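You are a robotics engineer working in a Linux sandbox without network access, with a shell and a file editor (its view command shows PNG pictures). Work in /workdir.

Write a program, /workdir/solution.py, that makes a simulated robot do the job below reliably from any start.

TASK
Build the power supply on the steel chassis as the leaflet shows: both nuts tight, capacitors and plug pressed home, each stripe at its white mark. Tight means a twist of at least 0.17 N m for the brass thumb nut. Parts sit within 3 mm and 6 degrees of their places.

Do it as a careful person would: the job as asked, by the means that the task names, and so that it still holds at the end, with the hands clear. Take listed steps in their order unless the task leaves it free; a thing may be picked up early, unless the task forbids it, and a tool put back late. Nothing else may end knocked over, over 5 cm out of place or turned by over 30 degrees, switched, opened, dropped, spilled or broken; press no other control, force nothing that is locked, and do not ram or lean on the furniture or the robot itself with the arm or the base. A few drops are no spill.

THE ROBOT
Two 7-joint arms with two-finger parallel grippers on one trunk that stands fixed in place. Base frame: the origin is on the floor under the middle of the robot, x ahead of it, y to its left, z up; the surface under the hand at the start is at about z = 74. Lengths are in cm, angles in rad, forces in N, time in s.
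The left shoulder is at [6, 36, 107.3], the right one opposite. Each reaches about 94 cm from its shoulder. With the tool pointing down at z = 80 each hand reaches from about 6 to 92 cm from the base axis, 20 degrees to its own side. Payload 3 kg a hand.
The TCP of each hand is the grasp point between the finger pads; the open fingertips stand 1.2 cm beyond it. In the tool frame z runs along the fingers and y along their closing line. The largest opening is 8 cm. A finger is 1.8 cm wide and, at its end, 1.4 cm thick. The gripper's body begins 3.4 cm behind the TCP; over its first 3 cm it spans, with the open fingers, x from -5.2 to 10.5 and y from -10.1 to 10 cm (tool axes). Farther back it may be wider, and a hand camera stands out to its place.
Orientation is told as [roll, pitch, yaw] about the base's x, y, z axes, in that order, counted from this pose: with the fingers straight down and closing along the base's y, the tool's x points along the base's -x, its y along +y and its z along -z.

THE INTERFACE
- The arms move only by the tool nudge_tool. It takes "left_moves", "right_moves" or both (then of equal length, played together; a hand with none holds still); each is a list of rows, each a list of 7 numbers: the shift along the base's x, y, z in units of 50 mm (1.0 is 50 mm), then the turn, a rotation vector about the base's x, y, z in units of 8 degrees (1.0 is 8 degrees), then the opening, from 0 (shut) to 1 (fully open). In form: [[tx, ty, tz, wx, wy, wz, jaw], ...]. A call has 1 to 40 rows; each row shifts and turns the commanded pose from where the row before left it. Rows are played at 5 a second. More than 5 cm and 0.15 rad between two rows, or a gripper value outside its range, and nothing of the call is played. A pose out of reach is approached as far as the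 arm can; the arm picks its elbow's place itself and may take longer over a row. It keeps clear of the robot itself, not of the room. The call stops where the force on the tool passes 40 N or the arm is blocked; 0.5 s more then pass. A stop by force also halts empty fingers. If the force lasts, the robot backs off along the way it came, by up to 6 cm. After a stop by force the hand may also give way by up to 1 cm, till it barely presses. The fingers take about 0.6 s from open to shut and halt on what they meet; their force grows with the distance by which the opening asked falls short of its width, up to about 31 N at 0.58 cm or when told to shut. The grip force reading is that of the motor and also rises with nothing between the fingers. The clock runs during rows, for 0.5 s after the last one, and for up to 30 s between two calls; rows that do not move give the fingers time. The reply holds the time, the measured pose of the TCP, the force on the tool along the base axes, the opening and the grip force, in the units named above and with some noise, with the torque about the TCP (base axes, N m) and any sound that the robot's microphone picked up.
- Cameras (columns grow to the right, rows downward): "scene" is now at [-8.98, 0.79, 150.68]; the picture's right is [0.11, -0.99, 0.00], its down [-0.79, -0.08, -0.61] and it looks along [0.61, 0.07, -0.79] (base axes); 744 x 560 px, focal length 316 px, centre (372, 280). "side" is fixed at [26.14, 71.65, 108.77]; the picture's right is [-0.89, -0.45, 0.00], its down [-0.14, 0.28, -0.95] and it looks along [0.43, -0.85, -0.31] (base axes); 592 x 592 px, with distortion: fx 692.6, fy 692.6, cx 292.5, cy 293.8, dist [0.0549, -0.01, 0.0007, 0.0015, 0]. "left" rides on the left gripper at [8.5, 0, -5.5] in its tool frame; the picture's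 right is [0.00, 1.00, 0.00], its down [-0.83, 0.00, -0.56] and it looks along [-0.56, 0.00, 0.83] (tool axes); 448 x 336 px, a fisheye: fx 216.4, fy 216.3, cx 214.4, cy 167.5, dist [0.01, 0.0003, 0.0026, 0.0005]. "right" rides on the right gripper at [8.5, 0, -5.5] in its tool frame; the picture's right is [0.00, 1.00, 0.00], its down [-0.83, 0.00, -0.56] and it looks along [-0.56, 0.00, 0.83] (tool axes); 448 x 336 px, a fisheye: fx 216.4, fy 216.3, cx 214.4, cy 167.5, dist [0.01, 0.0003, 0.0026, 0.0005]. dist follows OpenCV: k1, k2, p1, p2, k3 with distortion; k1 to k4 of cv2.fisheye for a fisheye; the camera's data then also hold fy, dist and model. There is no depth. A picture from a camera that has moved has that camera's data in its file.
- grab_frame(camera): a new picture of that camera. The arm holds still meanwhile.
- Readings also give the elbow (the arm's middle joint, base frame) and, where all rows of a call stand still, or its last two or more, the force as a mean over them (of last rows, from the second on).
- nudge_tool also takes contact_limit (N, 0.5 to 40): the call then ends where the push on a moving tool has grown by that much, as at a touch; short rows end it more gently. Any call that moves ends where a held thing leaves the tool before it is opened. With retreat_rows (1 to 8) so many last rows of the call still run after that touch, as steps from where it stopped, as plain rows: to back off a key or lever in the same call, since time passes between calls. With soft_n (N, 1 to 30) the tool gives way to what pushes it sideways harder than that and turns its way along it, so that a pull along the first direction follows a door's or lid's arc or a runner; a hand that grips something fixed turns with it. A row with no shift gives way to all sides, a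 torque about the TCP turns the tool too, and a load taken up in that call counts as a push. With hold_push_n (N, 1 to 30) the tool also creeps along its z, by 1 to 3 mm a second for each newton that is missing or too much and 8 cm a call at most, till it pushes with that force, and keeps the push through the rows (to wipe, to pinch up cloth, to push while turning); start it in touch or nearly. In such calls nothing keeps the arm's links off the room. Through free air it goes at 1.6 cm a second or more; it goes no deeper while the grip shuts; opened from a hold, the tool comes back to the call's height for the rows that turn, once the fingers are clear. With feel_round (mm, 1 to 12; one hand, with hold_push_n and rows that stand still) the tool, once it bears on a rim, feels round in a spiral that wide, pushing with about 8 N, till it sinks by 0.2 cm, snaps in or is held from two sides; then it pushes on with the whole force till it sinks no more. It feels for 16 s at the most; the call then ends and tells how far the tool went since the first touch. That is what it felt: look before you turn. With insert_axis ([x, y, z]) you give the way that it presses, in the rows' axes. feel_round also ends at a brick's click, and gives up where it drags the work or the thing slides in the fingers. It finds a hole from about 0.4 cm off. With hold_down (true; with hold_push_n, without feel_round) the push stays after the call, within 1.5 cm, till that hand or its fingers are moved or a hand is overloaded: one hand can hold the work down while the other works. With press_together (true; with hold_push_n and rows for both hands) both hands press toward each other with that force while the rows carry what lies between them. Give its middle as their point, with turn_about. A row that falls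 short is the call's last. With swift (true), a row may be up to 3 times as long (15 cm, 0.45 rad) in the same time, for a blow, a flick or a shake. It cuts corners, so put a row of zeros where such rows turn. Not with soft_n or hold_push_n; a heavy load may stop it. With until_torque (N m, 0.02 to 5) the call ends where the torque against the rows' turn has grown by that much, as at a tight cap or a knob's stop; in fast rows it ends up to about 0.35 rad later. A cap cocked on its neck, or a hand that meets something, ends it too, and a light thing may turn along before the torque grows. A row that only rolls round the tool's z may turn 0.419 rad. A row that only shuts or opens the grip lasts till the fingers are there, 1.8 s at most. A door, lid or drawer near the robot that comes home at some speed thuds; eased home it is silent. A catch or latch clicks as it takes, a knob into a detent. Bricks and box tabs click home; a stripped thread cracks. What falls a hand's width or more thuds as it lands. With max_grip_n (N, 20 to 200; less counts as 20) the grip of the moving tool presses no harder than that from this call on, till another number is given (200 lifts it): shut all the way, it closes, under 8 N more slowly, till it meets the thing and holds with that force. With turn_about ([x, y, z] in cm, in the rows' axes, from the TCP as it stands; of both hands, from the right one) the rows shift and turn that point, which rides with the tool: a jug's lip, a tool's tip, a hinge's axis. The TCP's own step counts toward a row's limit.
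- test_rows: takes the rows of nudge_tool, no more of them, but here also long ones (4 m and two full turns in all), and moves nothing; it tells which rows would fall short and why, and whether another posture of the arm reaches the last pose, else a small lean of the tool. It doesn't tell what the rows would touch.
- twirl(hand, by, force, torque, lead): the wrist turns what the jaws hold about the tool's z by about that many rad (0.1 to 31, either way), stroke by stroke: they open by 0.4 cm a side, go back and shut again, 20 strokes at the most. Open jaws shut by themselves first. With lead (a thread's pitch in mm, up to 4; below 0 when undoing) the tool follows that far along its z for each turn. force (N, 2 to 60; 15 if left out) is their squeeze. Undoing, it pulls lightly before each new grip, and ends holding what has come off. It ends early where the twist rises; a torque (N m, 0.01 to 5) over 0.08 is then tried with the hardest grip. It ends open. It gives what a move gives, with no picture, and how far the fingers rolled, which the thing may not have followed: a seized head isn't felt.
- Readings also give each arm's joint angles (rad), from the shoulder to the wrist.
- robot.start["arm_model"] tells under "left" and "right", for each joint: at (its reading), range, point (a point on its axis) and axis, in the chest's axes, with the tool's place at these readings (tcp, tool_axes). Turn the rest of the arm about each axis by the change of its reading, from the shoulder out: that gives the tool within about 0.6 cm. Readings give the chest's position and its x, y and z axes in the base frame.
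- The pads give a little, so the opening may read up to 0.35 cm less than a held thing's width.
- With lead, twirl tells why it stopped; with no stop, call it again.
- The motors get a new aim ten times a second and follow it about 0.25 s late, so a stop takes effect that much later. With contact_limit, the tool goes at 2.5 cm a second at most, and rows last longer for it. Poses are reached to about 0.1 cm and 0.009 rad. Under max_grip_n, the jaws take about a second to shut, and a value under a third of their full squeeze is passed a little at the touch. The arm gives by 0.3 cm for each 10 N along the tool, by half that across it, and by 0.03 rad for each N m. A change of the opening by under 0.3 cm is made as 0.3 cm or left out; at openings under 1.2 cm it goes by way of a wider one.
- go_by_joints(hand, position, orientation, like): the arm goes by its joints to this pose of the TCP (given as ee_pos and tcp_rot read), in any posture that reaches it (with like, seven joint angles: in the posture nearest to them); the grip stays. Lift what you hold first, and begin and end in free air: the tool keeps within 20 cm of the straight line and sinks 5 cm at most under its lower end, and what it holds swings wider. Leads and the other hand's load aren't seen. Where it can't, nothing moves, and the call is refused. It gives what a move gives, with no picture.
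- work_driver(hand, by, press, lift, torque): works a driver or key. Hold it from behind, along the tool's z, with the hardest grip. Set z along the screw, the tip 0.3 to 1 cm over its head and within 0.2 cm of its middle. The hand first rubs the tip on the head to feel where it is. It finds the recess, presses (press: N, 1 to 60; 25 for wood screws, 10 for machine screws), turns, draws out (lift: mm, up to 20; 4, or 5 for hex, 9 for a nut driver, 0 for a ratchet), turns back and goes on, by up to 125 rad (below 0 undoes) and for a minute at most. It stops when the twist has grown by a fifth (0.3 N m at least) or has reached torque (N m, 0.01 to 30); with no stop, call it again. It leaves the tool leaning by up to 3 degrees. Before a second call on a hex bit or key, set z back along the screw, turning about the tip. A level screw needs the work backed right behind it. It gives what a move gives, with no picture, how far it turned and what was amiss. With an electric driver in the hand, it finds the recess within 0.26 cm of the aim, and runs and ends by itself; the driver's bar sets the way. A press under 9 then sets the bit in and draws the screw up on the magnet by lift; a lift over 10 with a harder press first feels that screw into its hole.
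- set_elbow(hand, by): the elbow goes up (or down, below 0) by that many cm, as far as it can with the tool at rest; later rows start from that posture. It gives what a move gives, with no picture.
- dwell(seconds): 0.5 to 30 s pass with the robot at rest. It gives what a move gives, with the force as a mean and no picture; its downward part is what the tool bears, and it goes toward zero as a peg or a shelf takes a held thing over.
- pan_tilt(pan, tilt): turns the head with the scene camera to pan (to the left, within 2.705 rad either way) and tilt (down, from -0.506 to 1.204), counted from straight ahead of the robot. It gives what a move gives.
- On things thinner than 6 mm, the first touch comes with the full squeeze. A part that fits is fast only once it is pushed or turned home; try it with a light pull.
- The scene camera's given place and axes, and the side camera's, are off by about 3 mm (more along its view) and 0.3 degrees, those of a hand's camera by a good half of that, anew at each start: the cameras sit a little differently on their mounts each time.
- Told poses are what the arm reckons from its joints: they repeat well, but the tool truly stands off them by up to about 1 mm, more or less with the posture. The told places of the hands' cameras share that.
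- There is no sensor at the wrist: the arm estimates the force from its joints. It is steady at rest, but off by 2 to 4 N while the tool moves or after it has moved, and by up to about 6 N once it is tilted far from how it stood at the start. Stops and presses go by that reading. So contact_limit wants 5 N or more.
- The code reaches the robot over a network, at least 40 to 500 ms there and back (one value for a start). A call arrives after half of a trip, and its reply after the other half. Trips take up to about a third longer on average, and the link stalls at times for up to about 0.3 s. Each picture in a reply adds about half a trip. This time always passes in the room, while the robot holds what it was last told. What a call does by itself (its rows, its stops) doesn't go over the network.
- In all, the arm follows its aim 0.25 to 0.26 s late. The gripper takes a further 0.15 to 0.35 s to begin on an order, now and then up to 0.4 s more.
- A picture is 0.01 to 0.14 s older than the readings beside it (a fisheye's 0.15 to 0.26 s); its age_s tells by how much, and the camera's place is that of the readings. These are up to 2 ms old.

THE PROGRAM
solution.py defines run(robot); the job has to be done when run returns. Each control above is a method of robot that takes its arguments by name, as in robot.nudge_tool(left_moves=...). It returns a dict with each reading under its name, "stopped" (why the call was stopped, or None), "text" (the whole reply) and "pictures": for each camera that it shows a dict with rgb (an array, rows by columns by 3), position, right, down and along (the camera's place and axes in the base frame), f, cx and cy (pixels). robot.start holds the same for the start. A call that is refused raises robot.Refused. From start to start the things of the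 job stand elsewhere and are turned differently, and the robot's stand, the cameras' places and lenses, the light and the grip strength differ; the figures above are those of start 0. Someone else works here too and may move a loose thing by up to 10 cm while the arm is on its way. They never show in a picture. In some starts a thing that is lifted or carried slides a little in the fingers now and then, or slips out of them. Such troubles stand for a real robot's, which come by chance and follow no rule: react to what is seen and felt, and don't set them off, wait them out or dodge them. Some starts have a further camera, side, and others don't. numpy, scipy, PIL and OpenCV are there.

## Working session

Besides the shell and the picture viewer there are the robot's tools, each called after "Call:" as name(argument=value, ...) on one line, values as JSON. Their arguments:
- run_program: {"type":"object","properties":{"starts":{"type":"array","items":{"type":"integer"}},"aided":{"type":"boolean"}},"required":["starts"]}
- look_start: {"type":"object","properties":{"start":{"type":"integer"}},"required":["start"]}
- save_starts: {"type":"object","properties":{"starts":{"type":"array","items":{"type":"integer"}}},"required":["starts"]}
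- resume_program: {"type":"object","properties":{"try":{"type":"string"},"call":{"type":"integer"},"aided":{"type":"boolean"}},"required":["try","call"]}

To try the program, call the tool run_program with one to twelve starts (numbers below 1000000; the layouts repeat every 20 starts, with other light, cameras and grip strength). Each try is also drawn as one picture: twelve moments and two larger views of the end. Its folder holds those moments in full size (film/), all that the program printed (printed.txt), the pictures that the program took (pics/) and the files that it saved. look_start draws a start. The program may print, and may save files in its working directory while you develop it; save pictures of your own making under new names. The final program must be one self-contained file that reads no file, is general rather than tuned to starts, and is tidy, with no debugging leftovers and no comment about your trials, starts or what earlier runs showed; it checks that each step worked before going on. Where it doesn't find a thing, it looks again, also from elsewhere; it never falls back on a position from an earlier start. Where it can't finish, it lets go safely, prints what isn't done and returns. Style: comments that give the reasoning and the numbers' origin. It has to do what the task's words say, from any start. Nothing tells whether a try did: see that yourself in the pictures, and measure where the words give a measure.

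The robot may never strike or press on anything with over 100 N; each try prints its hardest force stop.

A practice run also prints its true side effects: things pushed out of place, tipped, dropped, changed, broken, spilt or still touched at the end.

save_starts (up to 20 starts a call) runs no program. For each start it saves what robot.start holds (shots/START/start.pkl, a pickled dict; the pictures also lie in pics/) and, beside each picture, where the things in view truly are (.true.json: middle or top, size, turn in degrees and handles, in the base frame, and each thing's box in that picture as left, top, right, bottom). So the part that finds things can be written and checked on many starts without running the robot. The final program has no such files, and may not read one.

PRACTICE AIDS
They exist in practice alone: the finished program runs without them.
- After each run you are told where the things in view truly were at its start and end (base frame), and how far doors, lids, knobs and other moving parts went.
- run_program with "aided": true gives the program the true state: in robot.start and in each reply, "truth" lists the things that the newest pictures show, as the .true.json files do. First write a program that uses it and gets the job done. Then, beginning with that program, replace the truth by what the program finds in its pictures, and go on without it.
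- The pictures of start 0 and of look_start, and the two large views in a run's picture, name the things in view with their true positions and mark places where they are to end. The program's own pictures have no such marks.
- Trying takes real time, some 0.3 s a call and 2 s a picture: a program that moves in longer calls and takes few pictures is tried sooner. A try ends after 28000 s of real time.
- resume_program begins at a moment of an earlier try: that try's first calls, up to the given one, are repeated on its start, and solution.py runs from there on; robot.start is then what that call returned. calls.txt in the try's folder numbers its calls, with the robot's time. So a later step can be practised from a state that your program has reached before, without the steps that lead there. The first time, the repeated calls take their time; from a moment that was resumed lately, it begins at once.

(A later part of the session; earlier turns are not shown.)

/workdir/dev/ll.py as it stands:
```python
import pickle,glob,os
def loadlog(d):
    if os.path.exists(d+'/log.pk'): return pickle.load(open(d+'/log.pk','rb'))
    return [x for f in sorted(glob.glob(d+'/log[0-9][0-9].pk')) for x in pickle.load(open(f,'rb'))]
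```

```bash
cd /workdir && cat src/80_job.py
```

```text
# ---------------------------------------------------------------------------- the job

# A point in the tool's axes that the camera sees from 13 cm, only 15 degrees off the vertical,
# so that a doubt about its height hardly matters, and clear of anything that the fingers hold.
SIGHT = 5.1, 0, 7.1
TIGHT = 0.17    # N m, as the task asks


class Job:
    def __init__(self, robot):
        self.robot, self.bench = robot, Bench()
        self.hands = self.left, self.right = Hand(robot, "left"), Hand(robot, "right")
        self.setbacks, self.block_oriented = 0, False

    # ---- getting about

    def cross(self, hand, target, margin=1.2):
        """Up, across, and down to the target or as near above it as is clear of everything by the
        margin. Tells whether the hand got over the target."""
        room = Room(self.bench, but=hand.part, margin=margin)
        load = apply(hand.held, hand.part.kind.points) if hand.part else None

        def clear_heights(way):
            return room.lack(way, *sorted((hand.jaw, hand.opening)), load)

        def go(way):
            if hand.play(hand.chain.line(hand.pose, way[0], 1.5 if hand.part else 3.5) + way + way[-1:]):
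                raise Mishap("the hand met something on its way")

        for _ in range(3):
            start = hand.pose
            way = [at_height(start, 0), *hand.chain.line(at_height(start, 0), at_height(target, 0), 1, 0.1)]
            heights = clear_heights(way)
            if hand.part:
                # A load goes low and slowly, lest it bounce or roll far if it slips out. It climbs
                # at 45 degrees, and is up a row early because the arm cuts corners.
                heights[[0, -1]] = np.maximum(heights[[0, -1]], (start[2, 3], target[2, 3]))
                rows = np.arange(len(way))
                way = [at_height(way[row], (heights - np.maximum(abs(rows - row) - 1, 0)).max()) for row in rows]
            else:
                up, over = (at_height(end, max(end[2, 3], heights.max())) for end in (start, target))
                way = [up, *hand.chain.line(up, over, 3.5)]
            go(way)
            over = at_height(target, way[-1][2, 3])
            if not hand.raise_elbow() and (hand.is_at(over) or hand.is_at(start)):
                break
        arrived, height = hand.is_at(over), max(*clear_heights(at_height(hand.pose, 0)), target[2, 3])
        if height < hand.pose[2, 3] - 1:
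            go([at_height(hand.pose, height)])
        return arrived

    def park(self, hand, unwind=False):
        if not hand.parked:
            spot = placed(DOWN, [31, 60 if hand is self.left else -60, 25])
            if not self.cross(hand, spot) or unwind or abs(hand.chain.joints[2]) > 0.7:
                trace("UNWIND", hand, hand.chain.joints)
                hand.unwind(spot)
            hand.parked = True

    def travel(self, hand, target, **options):
        """Only one hand is over the mat at a time."""
        self.park(self.right if hand is self.left else self.left)
        hand.parked = False
        return self.cross(hand, target, **options)

    def come_down_to(self, hand, target):
        if not self.travel(hand, target):
            raise OutOfReach()
        hand.approach(target)

    # ---- looking

    def look_at(self, hand, point, yaw):
        tool = attitude(yaw)
        tool = placed(tool, point - apply(tool, SIGHT))
        if not self.travel(hand, tool) and apart(hand.pose, tool) > 7:
            raise OutOfReach()
        return hand.look()

    def overlook(self, x, y, z=20):
        """A picture from high up, by the hand of that side."""
        hand = self.left if y > 2 else self.right
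        hand.jaw = FULL_OPENING
        self.travel(hand, placed(DOWN, [x, y, z]))
        return hand.look()

    def survey(self):
        """Map the bench and find every part. From 20 cm up a picture shows 25 cm each way well."""
        views = [self.overlook(x, y) for x, y in ((55, -28), (55, -7), (37, -7), (37, -28),
                                                  (37, 32), (37, 12), (55, 32), (55, 12))]
        foot = self.bench.map_surroundings(views)
        self.left.chain.wall = self.right.chain.wall = self.bench.table_edge() + TABLE_DEPTH
        if foot[0, 3] > 68:
            views += [self.overlook(foot[0, 3] - 5, y) for y in (20, 3)]
        self.bench.search(views, [self.bench.chassis])
        self.find_lost([self.bench.chassis])
        for hand in self.hands:
            table = hand.table
            self.calibrate(hand)
            for view in views:
                if view.side == hand.side:
                    view.camera = raised(view.tool, table - hand.table) @ hand.mount
        self.bench.search(views, self.bench.lost())
        self.bench.map_peg_board()
        return True

    def find_lost(self, things):
        """Look again, first where the things were last seen, then all over; each time from new places."""
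        def missing():
            return [thing for thing in things if thing.pose is None]

        places = [np.clip(thing.last_seen[:2, 3], [34, -36], [66, 40])
                  for thing in missing() if thing.last_seen is not None]
        ring = self.setbacks + np.arange(3) * FULL_TURN / 3
        rounds = [np.c_[x + 3 + 6 * np.cos(ring), y + 6 * np.sin(ring)] for x, y in places]
        rounds += [[(x, y + 3 * np.cos(ring[0])) for x in (35, 50, 65)] for y in (-32, -16, 0, 18, 36)]
        views = []
        for places in rounds:
            if missing():
                views += [self.overlook(x, y, 16) for x, y in places]
                self.bench.search(views, missing(), fallen=True, least=CONVINCING if places is rounds[-1] else SURE)
        if missing():
            raise Setback(f"the {missing()[0].kind.name} was not found")

    def calibrate(self, hand):
        """Find how the camera sits on the hand, and the table's height, by views of the board."""
        chassis, shots = self.bench.chassis, []
        hand.jaw = FULL_OPENING
        for yaw, lean in (110, 0), (45, 15), (45, -25), (-10, 0), (-100, 0):
            yaw = hand.chain.middle_yaw(chassis.pose) + yaw * DEG * (1 if hand is self.left else -1)
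            pose = placed(attitude(yaw, lean * DEG), apply(chassis.pose, [0, 0, 10]))
            if strain(hand, Room(self.bench), [pose]) < np.inf:
                self.travel(hand, pose)
                view = hand.look()
                shots.append((view, self.bench.measure_base(chassis, view, spread=[0.3, 0.3, 1, 0.02, 0.02, 0.02])))

        def misses(steps):
            mount, place = stepped(hand.mount, steps[:6]), stepped(chassis.pose, steps[6:])
            # The told mount is good to about 3 mm and 0.2 degrees, and the board is level.
            rows = [steps[:3] / 0.3, steps[3:6] / 0.003, steps[9:11] / 0.001]
            for view, found in shots:
                doubt = inv(found.information + 1e-3 * np.eye(6)) + np.diag([0.02] * 3 + [0.001] * 3) ** 2
                miss = difference(view.tool @ mount @ inv(view.camera) @ found.pose, place)
                rows.append(np.linalg.cholesky(inv(doubt)).T @ miss)
            return np.concatenate(rows)

        solution = least_squares(misses, np.zeros(12), loss="soft_l1", f_scale=2)
        pose = stepped(chassis.pose, solution.x[6:] * [1, 1, 1, 0, 0, 1])
        hand.mount = stepped(hand.mount, solution.x[:6])
        hand.table += pose[2, 3]
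        trace("cal", hand, solution.x[:6], pose[2, 3], solution.cost, len(shots))
        hand.read(hand.reply)
        self.bench.note(chassis, at_height(pose, 0))

    def locate(self, hand, seat, yaw):
        """Measure the seat's base in the posture in which the hand is to work on it."""
        point = seat.pose[:3, 3] if seat.base is self.bench.block else (0, 0, BOARD_TOP)
        view = self.look_at(hand, apply(seat.base.pose, point), yaw)
        if hand.part:
            self.check_hold(hand, view)
        self.bench.measure_base(seat.base, view)

    def orient_block(self):
        """From afar the block looks much the same both ways round."""
        block = self.bench.block
        hand = self.left if block.pose[1, 3] > 2 else self.right
        hand.jaw = FULL_OPENING
        views = [self.look_at(hand, apply(block.pose, [0, y, BLOCK_TOP]), 0) for y in (-4, 4)]
        views = [self.bench.staged(view, block, block.pose) for view in views]
        fits = [[fit_print(BLOCK, [fit_outline(BLOCK, pose, view), pose], view) for view in views]
                for pose in ways_round(at_height(block.pose, 0), np.pi)]
        trace("block", *[np.array([f.share, f.gain]) for both in fits for f in both])
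        block.pose = max(fits, key=lambda both: sum(found.gain for found in both))[0].pose
        self.block_oriented = True

    # ---- picking up

    def pick(self, part, move):
        """Grip the part as planned, after a look from above and one from close by."""
        def unmoved(pose):
            if can_roll(kind, pose):    # the stripe may be underneath, and does not matter yet
                pose = nearest_alike(pose, planned, 0)
            change = difference(pose, planned)
            if norm(change[:2]) > 0.8 or norm(change[3:]) > 0.2:
                raise Setback(f"the {kind.name} has moved")
            return pose

        hand, grip, planned, kind = move.hand, move.grip, part.pose, part.kind
        hold = inv(planned) @ move.pick
        hand.jaw = min(grip.span() + 2 * move.gap, FULL_OPENING)
        views = [self.look_at(hand, apply(planned, kind.middle), yaw_of(move.pick))]
        pose = unmoved(self.bench.measure(part, views, [planned]))
        self.come_down_to(hand, raised(pose @ hold, 3))
        views.append(hand.look())
        pose = unmoved(self.bench.measure(part, views, [part.pose], rise=0.02))
        hand.approach(raised(pose @ hold, 0.5))
        hand.settle(pose @ hold, 0.07)
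        # For a thin part on a bare top the fingertips have to go right down to that top.
        deeper = 0.4 if grip.bite(inv(hold)) < 0.3 else 0
        if hand.lower((pose @ hold)[2, 3] - deeper) > 0.3 + deeper:
            raise Mishap(f"the fingers do not get down by the {kind.name}")
        hand.set_jaws(grip.span() + 0.1)     # pads that meet a part at full speed can tip it
        hand.set_jaws(0)
        trace("shut", hand, difference(hand.pose, pose @ hold))
        if not grip.width - 0.5 < hand.opening < grip.span() + 0.2:
            self.bench.note(part, None)
            raise Setback(f"the fingers missed the {kind.name}")
        hand.part, hand.held = part, grip.squeezed(hand.pose, pose)
        hand.as_gripped = self.bench.staged(hand.look(), part, pose), hand.held
        trace("grip", part, part.pose)
        hand.move(raised(hand.pose, 1.5), stride=0.4)
        if hand.opening < grip.width - 0.5:
            raise Mishap(f"the {kind.name} has tipped in the fingers")

    def check_hold(self, hand, view):
        """Follow the part if it slides in the fingers. Tells whether it has since the last look."""
        (first_view, held), view = hand.as_gripped, self.bench.staged(view, hand.part, hand.part.pose)
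        if (view.covered | first_view.covered).sum() > 0.4 * view.outline(hand.part.kind.solids, hand.part.pose).sum():
            return False
        slide, found, unmoved = track_slide(hand.part.kind.solids, held, first_view, view)
        if found > unmoved + 0.08:
            held = slide @ held
        change = difference(held, hand.held)
        trace("SLID" if found > unmoved + 0.08 else "hold", hand.part, hand.pose @ held, found, unmoved, *[change][:int(change.any())])
        # In another light half of the edges are still found; a third, if a shiny part was tipped.
        if found < (0.35 if abs(tilt(first_view.tool @ held) - tilt(hand.part.pose)) < 1 else 0.25):
            raise Setback(f"the {hand.part.kind.name} has turned in the fingers")
        hand.held = held
        hand.read(hand.reply)
        return norm(change[:3]) > 0.1

    # ---- putting down

    def aim(self, hand, grip, goal, entry):
        """Bring the part to just above where it meets its seat. Gives the tool's pose at the seat."""
        room = Room(self.bench, but=hand.part, margin=-0.25)
        for attempt in range(3):
            seated = goal @ inv(hand.held)
            lack = room.lack(seated, grip.width, grip.width)[0] - allowed_drop(hand.part.kind)
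            if lack > 0:
                trace("lack", lack)
                raise Setback(f"there is no room to set the {hand.part.kind.name} down as it is held")
            if attempt:
                hand.approach(raised(seated, entry + 0.5))
            else:
                self.come_down_to(hand, raised(seated, entry + 0.7))
            if not self.check_hold(hand, hand.look()):
                break
        hand.approach(raised(seated, entry + 0.25))
        hand.settle(seated)
        return seated

    def feel_in(self, hand, seated, width, push):
        """Feel for the way in. A part that sinks far from the aim has only slipped off the stud."""
        hand.feel(width, push)
        trace("felt", hand, inv(hand.pose[:3, :3]) @ difference(hand.pose, seated)[:3])
        return apart(hand.pose, seated) < 0.45

    def lay(self, hand, seated, entry):
        hand.lower(seated[2, 3] - 0.4)
        return True

    def stand(self, hand, seated, entry):
        if hand.lower(seated[2, 3] - 0.1) > 0.4:
            self.feel_in(hand, seated, 3, 6)
        return hand.pose[2, 3] < seated[2, 3] + 0.4

    def thread(self, hand, seated, entry):
        tip = seated[2, 3] + entry
        if hand.lower(tip - 0.45) > 0.2 and not self.feel_in(hand, seated, 3, 6):
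            return False
        if hand.pose[2, 3] > tip - 0.25:
            return False
        hand.lower(seated[2, 3] + 0.05, stride=0.22)
        return True

    def screw(self, hand, seated, entry):
        """Start the nut by a turn and a half."""
        tip = seated[2, 3] + entry
        if hand.lower(tip - 0.5) > 0.35 and not self.feel_in(hand, seated, 3, 8):
            return False
        trace("nut on", hand, hand.pose[2, 3] - tip)
        hand.part = None
        hand.twirl(3 * np.pi)
        return True

    def press(self, hand, seated, entry):
        """Start the pins in their holes; the pads would slide down the part from about 25 N on.
        A part that has reached the board is not lifted again, for the chassis might come along."""
        if hand.lower(seated[2, 3] + 0.2) > entry + 0.3:
            return False
        trace("pins on", hand, hand.pose[2, 3] - seated[2, 3])
        self.feel_in(hand, seated, 2, 18)
        return True

    def let_go(self, hand):
        hand.part = None
        if hand.jaw == 0:
            hand.set_jaws(hand.opening + 2 * RELEASE_GAP + 0.2)     # the pads spring back by 0.2
        hand.move(raised(hand.pose, 3), stride=0.5)

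    def inspect(self, hand, part, seat, guesses, yaw):
        """Measure how the part has come to lie, from close by and from above."""
        views = [hand.look(), self.look_at(hand, apply(part.pose, part.kind.middle), yaw)]
        if seat.base is self.bench.chassis:
            self.locate(hand, seat, yaw)
        self.bench.measure(part, views, guesses, rise=0.1, tip=0.03 * (seat.way == "press"))

    def carry(self, part, move, seat):
        hand, goal = move.hand, move.goal
        trace("move", part, move, seat)
        if seat.base:
            on_base = inv(seat.base.pose) @ goal
            hand.jaw = FULL_OPENING
            self.locate(hand, seat, yaw_of(move.place))
        self.pick(part, move)
        part.bound_for = goal
        for attempt in range(3):
            if seat.base:
                if attempt:
                    self.locate(hand, seat, yaw_of(move.place))
                goal = seat.base.pose @ on_base
            seated = self.aim(hand, move.grip, goal, seat.entry)
            if getattr(self, seat.way)(hand, seated, seat.entry):
                break
            trace("AGAIN", hand)
            hand.move(at_height(hand.pose, seated[2, 3] + seat.entry + 1), stride=0.4)
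        else:
            raise Setback(f"the {part.kind.name} does not go in")
        trace("down", hand, inv(hand.pose[:3, :3]) @ difference(hand.pose, seated)[:3])
        guesses = [shift(*difference(hand.pose, seated)[:2], 0) @ goal, part.pose]
        self.let_go(hand)
        self.inspect(hand, part, seat, guesses, yaw_of(seated))

    # ---- making fast

    def reach_for(self, part, seat, height, opening):
        """Bring a hand to just above this height over the seat. Gives the hand, and its pose there."""
        def there(tool):
            return placed(tool, apply(seat.base.pose @ seat.pose, [0, 0, height]))

        room, poses = Room(self.bench, but=part), ways_round(there(DOWN), 0)
        moves = [Move(max(lack, -1), None, None, 0, pose, pose, None)
                 for pose, lack in zip(poses, room.lack(poses, opening, opening)) if lack < 0.2]
        move = best_move(self.hands, room, moves, part, seat)
        if not move:
            raise Setback(f"there is no room to work on the {part.kind.name}")
        part.failures.append(move)      # should this have to be done again, then another way
        move.hand.jaw = opening
        self.locate(move.hand, seat, yaw_of(move.pick))
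        self.come_down_to(move.hand, raised(there(move.pick), 1))
        return move.hand, there(move.pick)

    def tighten(self, nut, seat):
        """A new grip, right on the stud's axis, keeps the turning from dragging the chassis."""
        height = nut.pose[2, 3] - seat.pose[2, 3] + nut.kind.grips[0].point[2] + 0.1
        hand, pose = self.reach_for(nut, seat, height, 3.6)
        hand.settle(pose)
        hand.lower(pose[2, 3])
        for _ in range(4):
            if hand.twirl(31):
                break
        trace("twirl", hand, hand.pose[2, 3] - pose[2, 3])
        twist = hand.wring()
        self.let_go(hand)
        self.inspect(hand, nut, seat, [seat.base.pose @ seat.pose, nut.pose], yaw_of(pose))
        if twist < TIGHT + 0.03 or nut.pose[2, 3] > seat.pose[2, 3] + 0.25:
            raise Setback("the nut is not tight yet")

    def press_home(self, part, seat):
        """Press with the shut fingertips, harder than the stiffest fit of 25 N needs."""
        hand, home = self.reach_for(part, seat, part.kind.points[:, 2].max() + 1.2, 0)
        hand.lower(home[2, 3] - 0.3)
        trace("top", hand, hand.pose[2, 3] - home[2, 3])
        if hand.pose[2, 3] < home[2, 3] + seat.entry + 0.1:
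            hand.move(raised(home, -1.1), stride=0.045, contact_limit=30)   # slowly, lest it slam home
        trace("top", hand, hand.pose[2, 3] - home[2, 3])
        proud = hand.pose[2, 3] - home[2, 3]
        hand.move(raised(home, 3), stride=0.5)
        part.misfit, part.pressed = proud > 0.5 and part.pressed, True
        self.inspect(hand, part, seat, [seat.base.pose @ seat.pose, part.pose], yaw_of(home))
        # Pins that have not snapped in hold it up by over 0.3 cm; touch and sight have to agree.
        if max(abs(proud), part.pose[2, 3] - seat.pose[2, 3]) > 0.2:
            raise Setback(f"the {part.kind.name} is not home yet")

    # ---- the steps

    def advance(self, part, seat):
        """One move that brings the part nearer to its seat. Tells whether there was room for one."""
        if seat.way == "press" and tilt(part.pose) > 0.3 and not self.block_oriented:
            self.orient_block()
        part.pose = self.bench.grounded(part)
        plan = Planner(self.bench, self.hands, part, seat).next_move(part.pose)
        if plan:
            part.failures.append(plan[0])
            self.carry(part, *plan)
            part.failures.pop()
            part.stopovers.append(part.pose)
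            part.misfit = part.pressed = False
        return bool(plan)

    def dislodge(self, part, seat):
        """Push a part that no grip gets at, if there is room for that. It then has to be found anew."""
        move = Planner(self.bench, self.hands, part, seat).shove(part.pose)
        if move:
            trace("SHOVE", part, part.pose, move.pick[:3, 3], move.place[:3, 3])
            part.failures.append(move)
            move.hand.jaw = 0
            self.come_down_to(move.hand, move.pick)
            move.hand.move(move.place, stride=0.25, contact_limit=10)
            move.hand.move(raised(move.hand.pose, 3), stride=0.5)
        self.bench.note(part, None)

    def stand_up(self, part, seat):
        """Makes a move toward having the part upright; tells when no more can be done about that."""
        return tilt(part.pose) < 0.3 or not self.advance(part, seat)

    def install(self, kind, seat):
        """Does the next thing toward having a part of this kind on the seat; tells when it is."""
        goal = seat.base.pose @ seat.pose
        part = min((thing for thing in self.bench.loose() if thing.kind is kind),
                   key=lambda thing: (tilt(thing.pose) > 0.3, apart(thing.pose, goal)))
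        miss = inv(goal) @ part.pose
        askew = max(abs(wrap(heading(miss), kind.period)) if kind.period else 0, tilt(miss))
        if norm(miss[:3, 3]) < 1.5: trace("seated?", miss[:3, 3], askew / DEG)
        # What is yet to be made fast stands higher, and its thread or its pins will still align it.
        make_fast = {"screw": self.tighten, "press": self.press_home}.get(seat.way)
        allowed = (0.6, 0.3 + seat.entry, 20 * DEG) if make_fast else (0.3, 0.3, 5 * DEG)
        if part.misfit or np.greater((norm(miss[:2, 3]), abs(miss[2, 3]), askew), allowed).any():
            if not self.advance(part, seat):
                self.dislodge(part, seat)
                raise Setback(f"there is no room to grip the {kind.name}")
            return False
        if make_fast:
            make_fast(part, seat)
        part.seat, part.pose = seat.pose, seat.base.pose @ seat.pose
        return True

    def withdraw(self):
        for hand in self.hands:
            self.park(hand)
        return True

    # ---- setbacks

    def put_back(self, hand):
        """Set the held part down where it came from, minding that it may hang lower than is known.
        A disc, which might miss its peg, goes on the mat; aslant, so that it cannot stay on edge."""
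        view, held = hand.as_gripped
        tool = view.tool @ held @ inv(hand.held)
        if hand.part.kind in DISCS:
            spot = next(Room(self.bench, but=hand.part).free_spots(self.bench.mat, 1), tool)
            tool = placed(attitude(yaw_of(tool), 0.15, 0.15), spot[:3, 3] + [0, 0, 1.5])
        hand.move(raised(hand.pose, 1.5), stride=0.4)
        self.travel(hand, tool, margin=3)
        hand.lower(tool[2, 3] - 0.3)

    def recover(self, setback):
        """Hands empty and up. What was held, or may have been moved, has to be found anew."""
        self.setbacks, self.block_oriented = self.setbacks + 1, False
        for hand in (hand for hand in self.hands if not hand.parked):
            hand.rest(1)
            doubtful = [thing for thing in self.bench.loose() if thing is hand.part
                        or isinstance(setback, Mishap) and apart(thing.pose, hand.pose) < 15]
            if hand.part and hand.opening > EMPTY:
                with suppress(Setback):
                    self.put_back(hand)
            self.let_go(hand)
            for thing in doubtful:
                self.bench.note(thing, None)
            if isinstance(setback, OutOfReach):
                with suppress(Setback, self.robot.Refused):
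                    self.park(hand, unwind=True)

    def persist(self, step, needed=()):
        """Repeat a step till it tells that it is done. The needed things are first found, if lost."""
        allowed = self.setbacks + 7
        for _ in range(20):
            try:
                self.find_lost(needed)
                if step():
                    return True
            # A fit to a picture that shows nothing like the thing can also break down.
            except (Setback, self.robot.Refused, ValueError, IndexError, cv2.error) as setback:
                print(f"Setback: {setback}.")
                self.recover(setback)
                if self.setbacks > allowed:
                    break
        return False

    def build(self):
        todo, things = steps(self.bench.chassis), self.bench.things
        going = self.persist(self.survey)
        while todo and going:
            kind, seat = todo[0]
            if seat.way == "press":
                # Righting a part takes room, of which there is most before the board is filled.
                for part in sorted(self.bench.loose(), key=lambda thing: thing.pose[0, 3]):
                    self.persist(partial(self.stand_up, part, seat), things)
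            going = skip(11 - len(todo)) or self.persist(partial(self.install, kind, seat), things)
            if going:
                todo.pop(0)
        self.persist(self.withdraw)
        print("Not fitted: " + ", ".join(kind.name for kind, _ in todo) if todo else "The power supply is built.")


def run(robot):
    Job(robot).build()
```

```bash
cd /workdir && ls runs/028_start37 | head -20; cat dev/o.sh; cat dev/lg.py; cat dev/hooks.py | head -80; W=170 dev/o.sh 028_start37 555 600
```

```text
cal.pk
calls.txt
film
film.png
log00.pk
log01.pk
log02.pk
log03.pk
log04.pk
log05.pk
out.txt
pics
printed.txt
solution.py
#!/bin/bash
# o.sh RUN_startK from to : trace lines of calls from..to
awk -v a=${2:-0} -v b=${3:-99999} '{ if (match($0,/^#[0-9]+/)) n=substr($0,2,RLENGTH-1)+0; else if (match($0,/^   \[[0-9]+/)) n=substr($0,5,RLENGTH-4)+0; if (n>=a && n<=b) print }' /workdir/runs/$1/out.txt | sed 's/-\.00/0/g; s/\([[ ]\)\.00/\10/g; s/nudge_tool //; s/ | $//; s/tool went since the first touch/went/' | cut -c1-${W:-170}
import sys,pickle,numpy as np
np.set_printoptions(precision=3,suppress=True,linewidth=220)
exec(open('/workdir/dev/ll.py').read()); L=loadlog(sys.argv[1]); a,b=map(int,sys.argv[2:4])
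prev=L[0][2]
for i,(n,k,r) in enumerate(L):
    if 'left_ee_pos' not in r: 
        if a<=i<=b: print(i,n)
        continue
    if a<=i<=b and i:
        s=k.get('hand') or ('left' if 'left_moves' in k else 'right'); rows=np.array(k.get(s+'_moves',[[0]*7]))
        d=np.subtract(r[s+'_ee_pos'],prev[s+'_ee_pos'])
        print(i,n[:5],s[0],len(rows),'t',r['time'],'cmd',(rows[:,:3].sum(0)*5).round(2),(rows[:,3:6].sum(0)*.1396).round(3),'got',d.round(2),np.subtract(r[s+'_tcp_rot'],prev[s+'_tcp_rot']),*(('q',np.round(r[s+'_joint angles'],2)) if 'q' in sys.argv else ('p',r[s+'_ee_pos'],'F',r[s+'_wrist_force'],'w',r[s+'_width'])),'STOP' if r['stopped'] else '',{x:y for x,y in k.items() if 'moves' not in x} or '')
    prev=r

# ---- dev hooks
import pickle, time, builtins
_out = None
def print(*a):
    global _out
    _out = _out or open('out.txt', 'w')
    builtins.print(*a, file=_out, flush=True)
np.set_printoptions(precision=3, suppress=True, linewidth=220)
PLAIN = ('stops so far', 'stopped', 'time', 'left_', 'right_', 'chest', 'head pan', 'left joints allow', 'right joints allow')
class Spy:
    def __init__(s, robot):
        s._r = robot; s.start = robot.start; s.Refused = robot.Refused; s.n = 0; s.truth = {}; s.log = []; s.last = robot.start; s.pics = 0
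        s.note(robot.start); s.log.append(('start', {}, robot.start))
    def note(s, r):
        for t in r.get('truth', []) or []:
            s.truth.setdefault(t['name'], [])
            s.truth[t['name']] = [u for u in s.truth[t['name']] if norm(np.subtract(u['centre'], t['centre'])) > 1] + [t]
        if 'truth' in r: s.fresh = r['truth']
    def __getattr__(s, name):
        f = getattr(s._r, name)
        def call(**k):
            r = f(**k); s.n += 1; s.note(r); s.log.append((name, k, r))
            if 'left_ee_pos' in r: s.last = r
            if name == 'grab_frame': s.pics += 1
            extra = [l for l in r['text'].split('\n') if l.strip() and not l.startswith(PLAIN)]
            if (extra or r['stopped']) and name not in ('grab_frame', 'set_elbow'): print(f'   [{s.n} {name} t={r.get("time")}]', (r['stopped'] or '').split('): ')[-1].split('; the comm')[0].replace('the force on the tool changed by as much as was asked', 'touch')[:100], '|', ' / '.join(extra)[:420])
            return r
        return call
    def save(s):
        for i in range(0, len(s.log), 150): pickle.dump(s.log[i:i + 150], open(f'log{i // 150:02d}.pk', 'wb'))
def show(h, tag=''):
    print(f'{tag:14s} #{h.robot.n} t={h.reply["time"]} {h.side[0]} p', h.pose[:3, 3].round(2), 'F', h.force, 'M', h.reply[h.side + '_moment'], 'w', h.opening, 'g', h.reply[h.side + '_grasp_force'])
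#563 part capaci [77.24 -28.15 1.42] err[-.06 -.05 -.08] y-79 t90 0.90 0.92 1.02 [.17 .10 -.06 -.10 -.02 .01]
#563 move ===== capacitor right stand grip 0 gap 0.80 bite 0.58 cost 6.12 [76.37 -28.35 1.97 .20 -.61 0] [49.38 -24.97 4.10 1.39 .96 0]
#567 base wooden [49.19 -25.50 .71] err[-.11 0 .01] y-90 0.93 [-.10 -.03 .01 0 0 -.01]
Setback: the arm fell short.
#576 UNWIND r p[31.01 -59.98 25.04] F[ 2.2  1.1 -1.1] w4.6 [-.49 -.53 -.29 2.80 -.19 .86 -.62]
#583 block [.91 502.05] [.93 689.36] [.54 266.60] [.60 329.37]
#583 move ===== capacitor right stand grip 0 gap 0.80 bite 0.58 cost 8.61 [76.37 -28.35 1.97 .20 -.61 0] [49.04 -24.97 4.10 1.90 .96 0]
#586 base wooden [49.21 -25.51 .70] err[-.09 -.01 0] y-90 0.92 [.01 -.06 0 0 0 0]
Setback: the arm fell short.
#591 UNWIND r p[30.96 -60.02 24.97] F[ 1.   2.7 -1.7] w4.6 [-.47 -.54 -.32 2.81 -.21 .86 -.61]
#598 block [.91 509.67] [.94 705.73] [.55 277.42] [.65 356.70]
#598 move ===== capacitor right lay grip 0 gap 0.80 bite 0.76 cost 7.08 [76.37 -28.35 1.65 3.34 .70 0] [31.76 -17.39 1.65 2.30 .70 0]
```

```bash
cd /workdir && W=200 dev/o.sh 028_start37 520 563; W=200 dev/o.sh 028_start37 598 680; python3 dev/lg.py runs/028_start37 566 576; python3 dev/lg.py runs/028_start37 566 572 q
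```

```text
#520 down l p[42.31 -25.53 2.97] F[ 1.8 -1.8  3. ] w2.33 [.05 .03 .05]
#529 part plug [43.49 -25.53 1.89] err[-.01 -.03 -.01] y90 0.82 0.82 1.66 [-.06 0 -.06 0 0 0]
#529 move ===== capacitor right lay grip 3 gap 0.80 bite 0.76 cost 9.11 [45.45 -35.48 1.65 2.02 .70 0] [76.21 -28.38 1.65 3.33 .70 0]
#535 part capaci [46.06 -36.10 1.48] err[-.14 0 -.02] y-50 t90 0.95 0.95 1.16 [-.02 .01 0 .02 -.03 -.03]
#539 part capaci [46.10 -36.09 1.49] err[-.10 .01 -.01] y-50 t90 0.93 0.93 1.08 [.02 0 .01 .06 -.08 -.01]
#543 shut r p[45.52 -35.43 1.68] F[ 4.1  0.8 -1.9] w2.95 [-.01 -.02 .03 0 0 0]
#545 grip capaci [45.89 -36.21 1.49] err[-.11 .19 -.01] y-156 t90
#550 hold capaci [77.09 -28.16 2.28] err[-.21 .04 -.02] y-81 t90 0.79 0.79
   [552 t=1129.4] touch
   [553 t=1131.2] touch
#553 down r p[76.22 -28.40 1.65] F[ 2.   2.1 -4. ] w2.95 [-.02 .02 .01]
#563 part capaci [77.24 -28.15 1.42] err[-.06 -.05 -.08] y-79 t90 0.90 0.92 1.02 [.17 .10 -.06 -.10 -.02 .01]
#563 move ===== capacitor right stand grip 0 gap 0.80 bite 0.58 cost 6.12 [76.37 -28.35 1.97 .20 -.61 0] [49.38 -24.97 4.10 1.39 .96 0]
#598 block [.91 509.67] [.94 705.73] [.55 277.42] [.65 356.70]
#598 move ===== capacitor right lay grip 0 gap 0.80 bite 0.76 cost 7.08 [76.37 -28.35 1.65 3.34 .70 0] [31.76 -17.39 1.65 2.30 .70 0]
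#604 part capaci [77.23 -28.22 1.46] err[-.07 -.12 -.04] y-79 t90 0.93 0.93 0.96 [-.01 -.07 0 -.04 -.01 0]
#608 part capaci [77.23 -28.17 1.45] err[-.07 -.07 -.05] y-79 t90 0.90 0.91 1.06 [.01 .02 -.01 .15 .03 -.01]
#612 shut r p[76.42 -28.39 1.68] F[ 4.6  2.1 -4.4] w2.92 [.06 -.04 .05 .01 -.01 0]
#614 grip capaci [77.24 -28.21 1.45] err[-.06 -.01 -.05] y-79 t90
#624 hold capaci [32.35 -18.03 2.14] err[-.05 -.03 .04] y-138 t90 0.91 0.91
   [626 t=1274.4] touch
   [627 t=1275.9] touch
#627 down r p[31.74 -17.41 1.75] F[ 3.6  0.7 -2.8] w2.92 [0 .02 -.07]
#634 part capaci [32.28 -17.98 1.43] err[-.02 .02 -.07] y-138 t90 0.92 0.95 1.19 [-.04 .03 -.04 .23 -.26 -.01]
#634 move ===== capacitor right stand grip 0 gap 0.80 bite 0.59 cost 4.92 [31.69 -17.33 1.97 2.29 .96 0] [55.52 -25.84 4.09 2.25 -.61 0]
#639 base wooden [49.22 -25.50 .68] err[-.08 0 -.02] y-90 0.93 [.01 -.05 -.02 0 0 0]
#642 part capaci [32.28 -18.01 1.48] err[-.02 -.01 -.02] y-138 t90 0.96 0.96 1.23 [-.01 -.03 0 0 -.01 0]
#646 part capaci [32.29 -17.99 1.48] err[-.01 .01 -.02] y-138 t90 0.95 0.93 1.28 [.01 .02 0 .01 -.01 0]
#650 shut r p[31.64 -17.34 1.97] F[ 5.   2.1 -2.8] w2.92 [-.05 -.01 .01 .01 0 0]
#652 grip capaci [32.26 -18.02 1.48] err[-.04 -.02 -.02] y-139 t90
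#657 hold capaci [55.27 -25.50 4.62] err[-.03 .10 .02] y-62 0.73 0.73
#663 down r p[55.49 -25.95 4.14] F[-1.   1.7  3.6] w2.92 [0 .06 -.02]
#670 part capaci [55.22 -25.64 3.24] err[-.08 -.04 .04] y-62 0.86 0.73 1.22 [.03 -.08 .03 0 0 .02]
#670 move ===== capacitor right lay grip 0 gap 0.80 bite 0.79 cost 2.94 [53.94 -33.86 1.49 1.26 .17 0] [31.70 -17.75 1.49 2.31 .17 0]
#673 part capaci [53.71 -34.68 1.49] err[-.09 .02 -.01] y-109 t90 0.94 0.94 1.10 [-.03 .06 0 .02 .07 -.03]
#677 part capaci [53.75 -34.69 1.52] err[-.05 .01 .02] y-109 t90 0.93 0.94 1.05 [.03 -.01 .04 -.03 -.10 0]
566 dwell r 1 t 1154.4 cmd [0 0 0] [0. 0. 0.] got [-0.01  0.    0.02] [-0.002  0.     0.   ] p [50.26, -20.59, 82.39] F [1.5, 1.9, -0.1] w 8.0  {'seconds': 0.5}
567 grab_frame
568 nudge r 14 t 1158.2 cmd [22.35 -6.61  4.75] [ 0.003  0.003 -1.184] got [22.28 -6.61  4.76] [ 0.01   0.    -1.191] p [72.54, -27.2, 87.15] F [2.6, 1.0, -1.3] w 4.6  
569 nudge r 6 t 1160.0 cmd [ 0.07  0.   -0.01] [-0.005 -0.001  0.006] got [ 0.08  0.02 -0.03] [-0.008  0.002  0.011] p [72.62, -27.18, 87.12] F [1.3, 1.3, -0.9] w 4.6  
570 dwell r 1 t 1161.5 cmd [0 0 0] [0. 0. 0.] got [0. 0. 0.] [0. 0. 0.] p [72.62, -27.18, 87.12] F [1.3, 1.4, -1.0] w 4.6  {'seconds': 1}
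571 nudge r 7 t 1163.5 cmd [0. 0. 3.] [0. 0. 0.] got [-0.01  0.02  3.06] [0. 0. 0.] p [72.61, -27.16, 90.18] F [1.0, 0.7, -0.8] w 4.6  
572 nudge r 19 t 1168.1 cmd [-41.61 -32.84   8.77] [ 0.003 -0.002 -0.208] got [-41.62 -32.83   8.76] [ 0.003 -0.007 -0.206] p [30.99, -59.99, 98.94] F [2.2, 1.8, -1.0] w 4.6  
573 set_e r 1 t 1169.1 cmd [0 0 0] [0. 0. 0.] got [0.03 0.   0.  ] [0. 0. 0.] p [31.02, -59.99, 98.94] F [2.1, 1.9, -1.2] w 4.6  {'hand': 'right', 'by': 30}
574 nudge r 4 t 1170.5 cmd [-0.02 -0.01  0.01] [-0.     0.005 -0.002] got [0.02 0.04 0.03] [0.    0.009 0.   ] p [31.04, -59.95, 98.97] F [2.4, 2.4, -1.0] w 4.6  
575 set_e r 1 t 1171.5 cmd [0 0 0] [0. 0. 0.] got [-0.03 -0.04  0.02] [ 0.     0.    -0.007] p [31.01, -59.99, 98.99] F [2.3, 1.2, -0.9] w 4.6  {'hand': 'right', 'by': 30}
576 nudge r 4 t 1172.9 cmd [-0.01 -0.01 -0.04] [-0.    -0.004  0.005] got [0.   0.01 0.  ] [ 0.    -0.002  0.009] p [31.01, -59.98, 98.99] F [2.2, 1.1, -1.1] w 4.6  
566 dwell r 1 t 1154.4 cmd [0 0 0] [0. 0. 0.] got [-0.01  0.    0.02] [-0.002  0.     0.   ] q [ 0.22  0.26  0.1   2.5  -0.08  0.38 -1.  ]  {'seconds': 0.5}
567 grab_frame
568 nudge r 14 t 1158.2 cmd [22.35 -6.61  4.75] [ 0.003  0.003 -1.184] got [22.28 -6.61  4.76] [ 0.01   0.    -1.191] q [ 0.26  0.62 -0.15  1.72  0.13  0.81 -0.14]  
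569 nudge r 6 t 1160.0 cmd [ 0.07  0.   -0.01] [-0.005 -0.001  0.006] got [ 0.08  0.02 -0.03] [-0.008  0.002  0.011] q [ 0.27  0.62 -0.15  1.72  0.12  0.82 -0.15]  
570 dwell r 1 t 1161.5 cmd [0 0 0] [0. 0. 0.] got [0. 0. 0.] [0. 0. 0.] q [ 0.27  0.62 -0.15  1.72  0.12  0.82 -0.15]  {'seconds': 1}
571 nudge r 7 t 1163.5 cmd [0. 0. 3.] [0. 0. 0.] got [-0.01  0.02  3.06] [0. 0. 0.] q [ 0.27  0.57 -0.16  1.71  0.11  0.87 -0.14]  
572 nudge r 19 t 1168.1 cmd [-41.61 -32.84   8.77] [ 0.003 -0.002 -0.208] got [-41.62 -32.83   8.76] [ 0.003 -0.007 -0.206] q [-0.24 -0.6  -0.56  2.8  -0.39  0.9  -0.47]  
```

```bash
cd /workdir && grep -n "Setback" runs/028_start29/out.txt; W=220 dev/o.sh 028_start29 520 660
```

```text
166:Setback: the capacitor has moved.
172:Setback: the hand met something on its way.
262:Setback: the plug slipped out.
283:Setback: the plug slipped out.
#520 part plug [43.45 -25.58 2.02] err[-.05 -.08 .12] y90 0.84 0.84 1.67 [-.03 -.03 .07 0 0 -.01]
#520 move ===== capacitor right lay grip 1 gap 0.80 bite 0.74 cost 4.66 [51.21 -35.18 3.08 -.85 .17 0] [31.78 -17.79 3.08 1.24 .17 0]
#526 part capaci [50.94 -35.26 1.48] err[.04 .14 -.02] y-139 t90 0.93 0.93 0.58 [-.01 .07 0 -2.27 -2.03 0]
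#531 part capaci [51.01 -35.32 1.46] err[.11 .08 -.04] y-139 t90 0.93 0.91 0.80 [.03 -.02 -.02 -1.28 -1.15 -.01]
#535 shut r p[51.29 -35.12 3.09] F[ 0.4 -0.4 -1.1] w4.11 [.07 .01 .02 0 0 .01]
#537 grip capaci [51.04 -35.29 1.48] err[.24 -.19 -.02] y132 t90
#542 SLID capaci [32.02 -18.05 2.10] err[.02 .25 .10] y-107 t90 0.84 0.07 [.08 0 .14 0 -.01 0]
#545 SLID capaci [32.09 -17.82 1.99] err[.09 .28 .09] y-108 t90 0.84 0.06
   [547 t=1108.3] touch
   [548 t=1109.4] touch
#548 down r p[31.83 -17.69 3.30] F[0.  1.8 0.2] w4.11 [.06 -.02 -.06]
#555 part capaci [31.47 -17.70 1.44] err[-.63 .30 -.06] y-109 t90 0.92 0.93 0.95 [-4.00 1.41 -.05 1.00 2.92 .58]
#555 move ===== capacitor left lay grip 0 gap 0.80 bite 0.80 cost 3.11 [32.31 -18.00 1.49 -3.47 0 0] [31.58 -10.06 1.49 -1.38 0 0]
#559 part capaci [32.02 -18.03 1.49] err[-.08 -.03 -.01] y-109 t90 0.92 0.92 1.27 [3.97 -1.53 .01 -1.04 -2.96 .13]
Setback: the capacitor has moved.
#570 block [.92 503.49] [.94 738.27] [.59 277.00] [.64 372.98]
#570 move ===== capacitor right stand grip 0 gap 0.80 bite 0.60 cost 5.56 [31.18 -17.75 1.97 2.80 .96 0] [49.43 -25.85 4.09 1.86 -.61 0]
#573 base wooden [49.28 -25.41 .68] err[-.02 .09 -.02] y-90 0.95 [-.01 -.02 -.02 0 0 0]
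#576 part capaci [32.03 -17.87 1.49] err[-.07 .13 -.01] y-109 t90 0.95 0.95 1.30 [.01 .17 0 .01 0 .01]
   [577 t=1171.3] the arm was blocked (arm near the robot's body) | right hand out of reach, approached as far as the arm can: row 4 (row 4: the arm would meet the robot's body; short by 0.6 cm and 0.122 rad)
Setback: the hand met something on its way.
#593 search capacitor [32.13 -17.86 1.53] err[.03 .14 .03] y-109 t90 tilt 90 [1.27 1.18]
#603 block [.93 494.72] [.95 733.23] [.61 267.11] [.67 375.07]
#603 move ===== capacitor right stand grip 0 gap 0.80 bite 0.60 cost 8.18 [31.29 -17.58 1.97 2.81 .96 0] [55.31 -25.83 4.13 1.40 -.61 0]
#608 base wooden [49.38 -25.41 .76] err[.08 .09 .06] y-90 0.92 [-.01 -.02 .06 0 0 0]
#611 part capaci [32.04 -17.88 1.49] err[-.06 .12 -.01] y-109 t90 0.95 0.95 1.35 [-.09 -.02 0 -.04 .01 0]
#615 part capaci [32.04 -17.87 1.49] err[-.06 .13 -.01] y-109 t90 0.91 0.88 1.33 [0 .01 0 .01 0 0]
#619 shut r p[31.18 -17.61 1.90] F[-2.   1.8  2.1] w2.92 [-.02 -.03 -.07 0 0 -.01]
#621 grip capaci [32.03 -17.90 1.49] err[-.07 .10 -.01] y-110 t90
#628 hold capaci [55.39 -25.36 4.62] err[.09 .14 .22] y-106 0.79 0.79
   [630 t=1277.5] touch
   [631 t=1278.9] touch
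#631 down r p[55.36 -25.85 4.24] F[-1.5  0.9  0.1] w2.92 [-.04 -.06 -.13]
#642 part capaci [55.39 -25.46 3.30] err[.09 .04 .10] y-106 0.88 0.71 1.32 [-.05 -.01 .09 0 0 -.04]
#642 move ===== capacitor right lay grip 0 gap 0.80 bite 0.83 cost 3.70 [60.87 -36.40 1.65 1.40 .70 0] [32.08 -18.75 1.65 1.93 .70 0]
#647 part capaci [61.03 -35.45 1.49] err[.03 .15 -.01] y80 t90 0.93 0.93 1.08 [.05 .07 0 0 .02 -.01]
#655 part capaci [61.00 -35.46 1.49] err[0 .14 -.01] y80 t90 0.90 0.90 1.01 [-.04 -.01 0 .01 .04 0]
#660 shut r p[60.89 -36.33 1.66] F[ 1.3  3.9 -0.2] w2.96 [.03 .01 .01 0 0 0]
```

```bash
cd /workdir && cat src/25_kinds.py; sed -n 1,30p src/20_shapes.py
```

```text
# ---------------------------------------------------------------------------- kinds of parts

def resting(solids, pose):
    """The pose with this attitude in which the solids rest on the origin."""
    points = apply(pose, np.vstack([corners(solid) for solid in solids]))
    low, high = points.min(0), points.max(0)
    return shift(*-(low + high)[:2] / 2, -low[2]) @ pose


def on_side(solids, *turns):
    """How the solids rest after each of these turns, in degrees about x and their own z."""
    return [resting(solids, turn(x=x * DEG) @ turn(z=z * DEG)) for x, z in turns]


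X, Y, Z = (1, 0, 0), (0, 1, 0), (0, 0, 1)


class Grip(namedtuple("Grip", "line width low high point makeshift askew", defaults=[False, 0.0])):
    """Where a part can be held: the pads close along line (None: any way across a round part) on
    faces that reach from low to high, best with the TCP at point. A makeshift grip is only good
    for getting the part out of a corner; jaws that come askew turn the part as they close."""

    def heading(self, pose):
        """The heading of the line, or None for an upright round part."""
        if self.line:
            x, y, _ = pose[:3, :3] @ self.line
            return np.arctan2(y, x)
        return None if abs(pose[2, 2]) > np.cos(0.12) else heading(pose, 2) + np.pi / 2

    def span(self):
        """The opening at which the pads, 1.8 cm wide, first touch."""
        return (self.width + 1.8 * abs(np.sin(self.askew))) / np.cos(self.askew)

    def bite(self, held):
        """How far the faces reach in under the pads; held is the part's pose in the tool's axes."""
        faces = list(product(*map(np.unique, np.linspace(self.low, self.high, 7).T)))
        x, _, z = apply(held, faces).T
        return np.minimum(0.9 - abs(x), np.minimum(1.2 - z, z + 0.8)).max()

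    def squeezed(self, tool, pose):
        """The part in the tool's axes once the jaws have shut: in their middle, and square to them."""
        held, middle = inv(tool) @ pose, np.mean([self.low, self.high], 0)
        line = held[:3, :3] @ self.line if self.line else Y - held[1, 2] * held[:3, 2]
        squared = stepped(held, [0, 0, 0, *Rotation.align_vectors([Y], [line * line[1]])[0].as_rotvec()])
        return shift(*apply(held, middle) * [1, 0, 1] - apply(squared, middle)) @ squared


def round_grip(width, low, high, height):
    return Grip(None, width, (0, 0, low), (0, 0, high), (0, 0, height))


def also_askew(*grips):
    return [*grips, *(grip._replace(makeshift=True, askew=angle * DEG)
                      for grip in grips for angle in (-30, -15, 15, 30))]


class Kind:
    """What is known of a part beforehand.

    The paints named in marks have the first of its colours, by which it is found; usual_match is how well its
    drawing tends to match a picture. It looks the same after a turn by period about its z (0:
    after any). rests are the ways it is laid out, tumbles those that only a fall leads to.
    """

    def __init__(self, name, solids, colours, marks, usual_match, period,
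                 grips=(), rests=(np.eye(4),), tumbles=(), upturned_grips=()):
        self.name, self.solids, self.usual_match = name, solids, usual_match
        self.colours, self.colour = colours, colours[0]
        self.period, self.grips, self.rests = period, grips, list(rests)
        self.tumbles, self.upturned_grips = on_side(solids, *tumbles), upturned_grips or grips
        paints = list(dict.fromkeys(solid.paint for solid in solids))
        self.marked_faces = [1 + 3 * paints.index(mark) + side for mark in marks for side in range(3)]
        self.marked = [solid for solid in solids if solid.paint in marks]
        self.middle = np.mean(bounds(self.marked), 0)
        self.points = np.vstack([corners(solid) for solid in solids])
        self.pins = self.points[self.points[:, 2] < -0.1]

    def leans(self, pose):
        """Whether it lies as it would not on something level."""
        return min(abs(tilt(pose) - tilt(rest)) for rest in self.rests + self.tumbles) > 0.1


def nearest_alike(pose, other, period):
    """Of the poses that differ by whole periods about their z, the one that is turned least from the other."""
    (a, b), (c, d) = (inv(other) @ pose)[:2, :2]
    angle = np.arctan2(c - b, a + d)
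    return pose @ turn(z=(wrap(angle, period) if period else 0) - angle)


def disc_kind(name, radius, colour):
    return Kind(name, disc_solids(radius), [colour], ["disc"], 0.6, 0,
                [round_grip(2 * radius, 0, 0.29, 0.75)], [np.eye(4), shift(0, 0, PEG_TOP)])


CHASSIS = Kind("chassis", chassis_solids(), ["green", "grey"], ["green"], 0.45, FULL_TURN)
BLOCK = Kind("wooden block", block_solids(), ["wood", "brass"], ["wood"], 0.65, FULL_TURN)
RUBBER_DISC, STEEL_DISC = DISCS = disc_kind("rubber disc", 2.6, "dark"), disc_kind("steel disc", 2.4, "grey")
TRANSFORMER = Kind("transformer", transformer_solids(), ["orange", "brass"], ["copper"], 0.32, 0,
                   [round_grip(5.8, 1.0, 1.6, 1.6)], tumbles=[(90, 0)])
SINK = Kind("heat sink", sink_solids(), ["dark"], ["base", "fin"], 0.65, np.pi,
            [Grip(X, 5.7, (0, -1, 0), (0, 1, 2), (0, 0, 1.5)),
             *(Grip(Y, 4.4, (x, 0, 0), (x, 0, 2), (x, 0, 1.4)) for x in (-2.0, 2.0))],
            tumbles=[(90, 0), (90, 90), (180, 0)])
RECTIFIER = Kind("rectifier", rectifier_solids(), ["dark", "grey"], ["core"], 0.45, np.pi / 2,
                 also_askew(*(Grip(line, 2.84, (-0.7, -0.7, 0), (0.7, 0.7, 0.86), (0, 0, 1.3))
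                              for line in (X, Y))),
                 tumbles=[(90, 0), (180, 0)])
NUT = Kind("thumb nut", nut_solids(), ["brass"], ["head", "shank"], 0.5, 0,
           [round_grip(2.5, 1.5, 2.4, 2.55)], tumbles=[(63, 0), (90, 0), (180, 0)],
           upturned_grips=[round_grip(1.02, 0.1, 1.3, -0.2)])
CAPACITOR = Kind("capacitor", capacitor_solids(), ["blue"], ["sleeve"], 0.4, FULL_TURN,
                 also_askew(round_grip(3.0, 1.0, 3.6, 2.7),
                            Grip(Z, 4.2, (-1.3, -1.3, 2.1), (1.3, 1.3, 2.1), (0, 0, 2.1), True)),
                 [shift(0, 0, BLOCK_TOP), *on_side(capacitor_solids(), (90, 90), (90, -90))],
                 tumbles=[(90, 0), (90, 180), (180, 0)])
PLUG = Kind("plug", plug_solids(), ["orange"], ["body"], 0.45, FULL_TURN,
            also_askew(Grip(X, 2.37, (0, -0.65, 0), (0, 0.65, 1.75), (0, 0, 1.1)),
                       Grip(Y, 1.35, (-1.1, 0, 0), (1.1, 0, 1.75), (0, 0, 1.1)),
                       Grip(Z, 1.8, (-1.1, -0.65, 0.9), (1.1, 0.65, 0.9), (0, 0, 0.9), True)),
            [shift(0, 0, BLOCK_TOP), *on_side(plug_solids(), (90, 180))],
            tumbles=[(90, 0), (90, 90), (90, -90), (180, 0)])

# ---------------------------------------------------------------------------- shapes
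# The kit's sizes, as measured in close pictures. Each part's origin is the middle of its foot;
# that of the chassis is on the table, under the middle of its circuit board.

PLATE_TOP, BOARD_TOP, BLOCK_TOP, PEG_TOP = 1.6, 2.4, 1.4, 2.2
PLATE_MIDDLE, PLATE_HALF = (-8, 0), (11.41, 5.92)
LONG_STUD, SHORT_STUD = (-15.4, 0, 6.2), (-7.4, 0, 3.4)   # their tips, on the chassis
CAPACITOR_SEATS, PLUG_SEAT = (3.5, -0.5), -4.3            # along the chassis's y
CAPACITOR_RESTS, PLUG_REST = (0.0, 6.0), -5.8             # along the wooden block's y
PLUG_PINS = -0.762, -0.254, 0.762                         # 5.08 mm pitch; the gap is the key


def chassis_solids():
    """The plate's edges are bevelled; this is the sharp box that looks most like it."""
    return [box("steel", *map(around, PLATE_MIDDLE, PLATE_HALF), (0.4, 1.57)),
            box("green", 3.1, 5.6, (1.57, BOARD_TOP)),
            *(rod("stud", 0.24, (1.57, z), x, faceted=False) for x, _, z in (LONG_STUD, SHORT_STUD))]


def board_print():
    """The top of the circuit board, then the flat marks on it."""
    top, flat = BOARD_TOP, around(BOARD_TOP, 0.002)
    solids = [box("face", 2.95, (-5.4, 5.45), flat),
              *(box("track", around(x, 0.115), (-3.7, 5), flat, False) for x in (-2.5, 2.5))]
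    holes = [(x, PLUG_SEAT) for x in PLUG_PINS]
    for y in CAPACITOR_SEATS:
        solids += [spot("ring", 1.565, top, y=y), spot("inside", 1.505, top, y=y, layer=2),
                   box("white", 0.62, around(y - 1.85, 0.215), flat, False)]
        holes += [(0, y - 0.5), (0, y + 0.5)]
```

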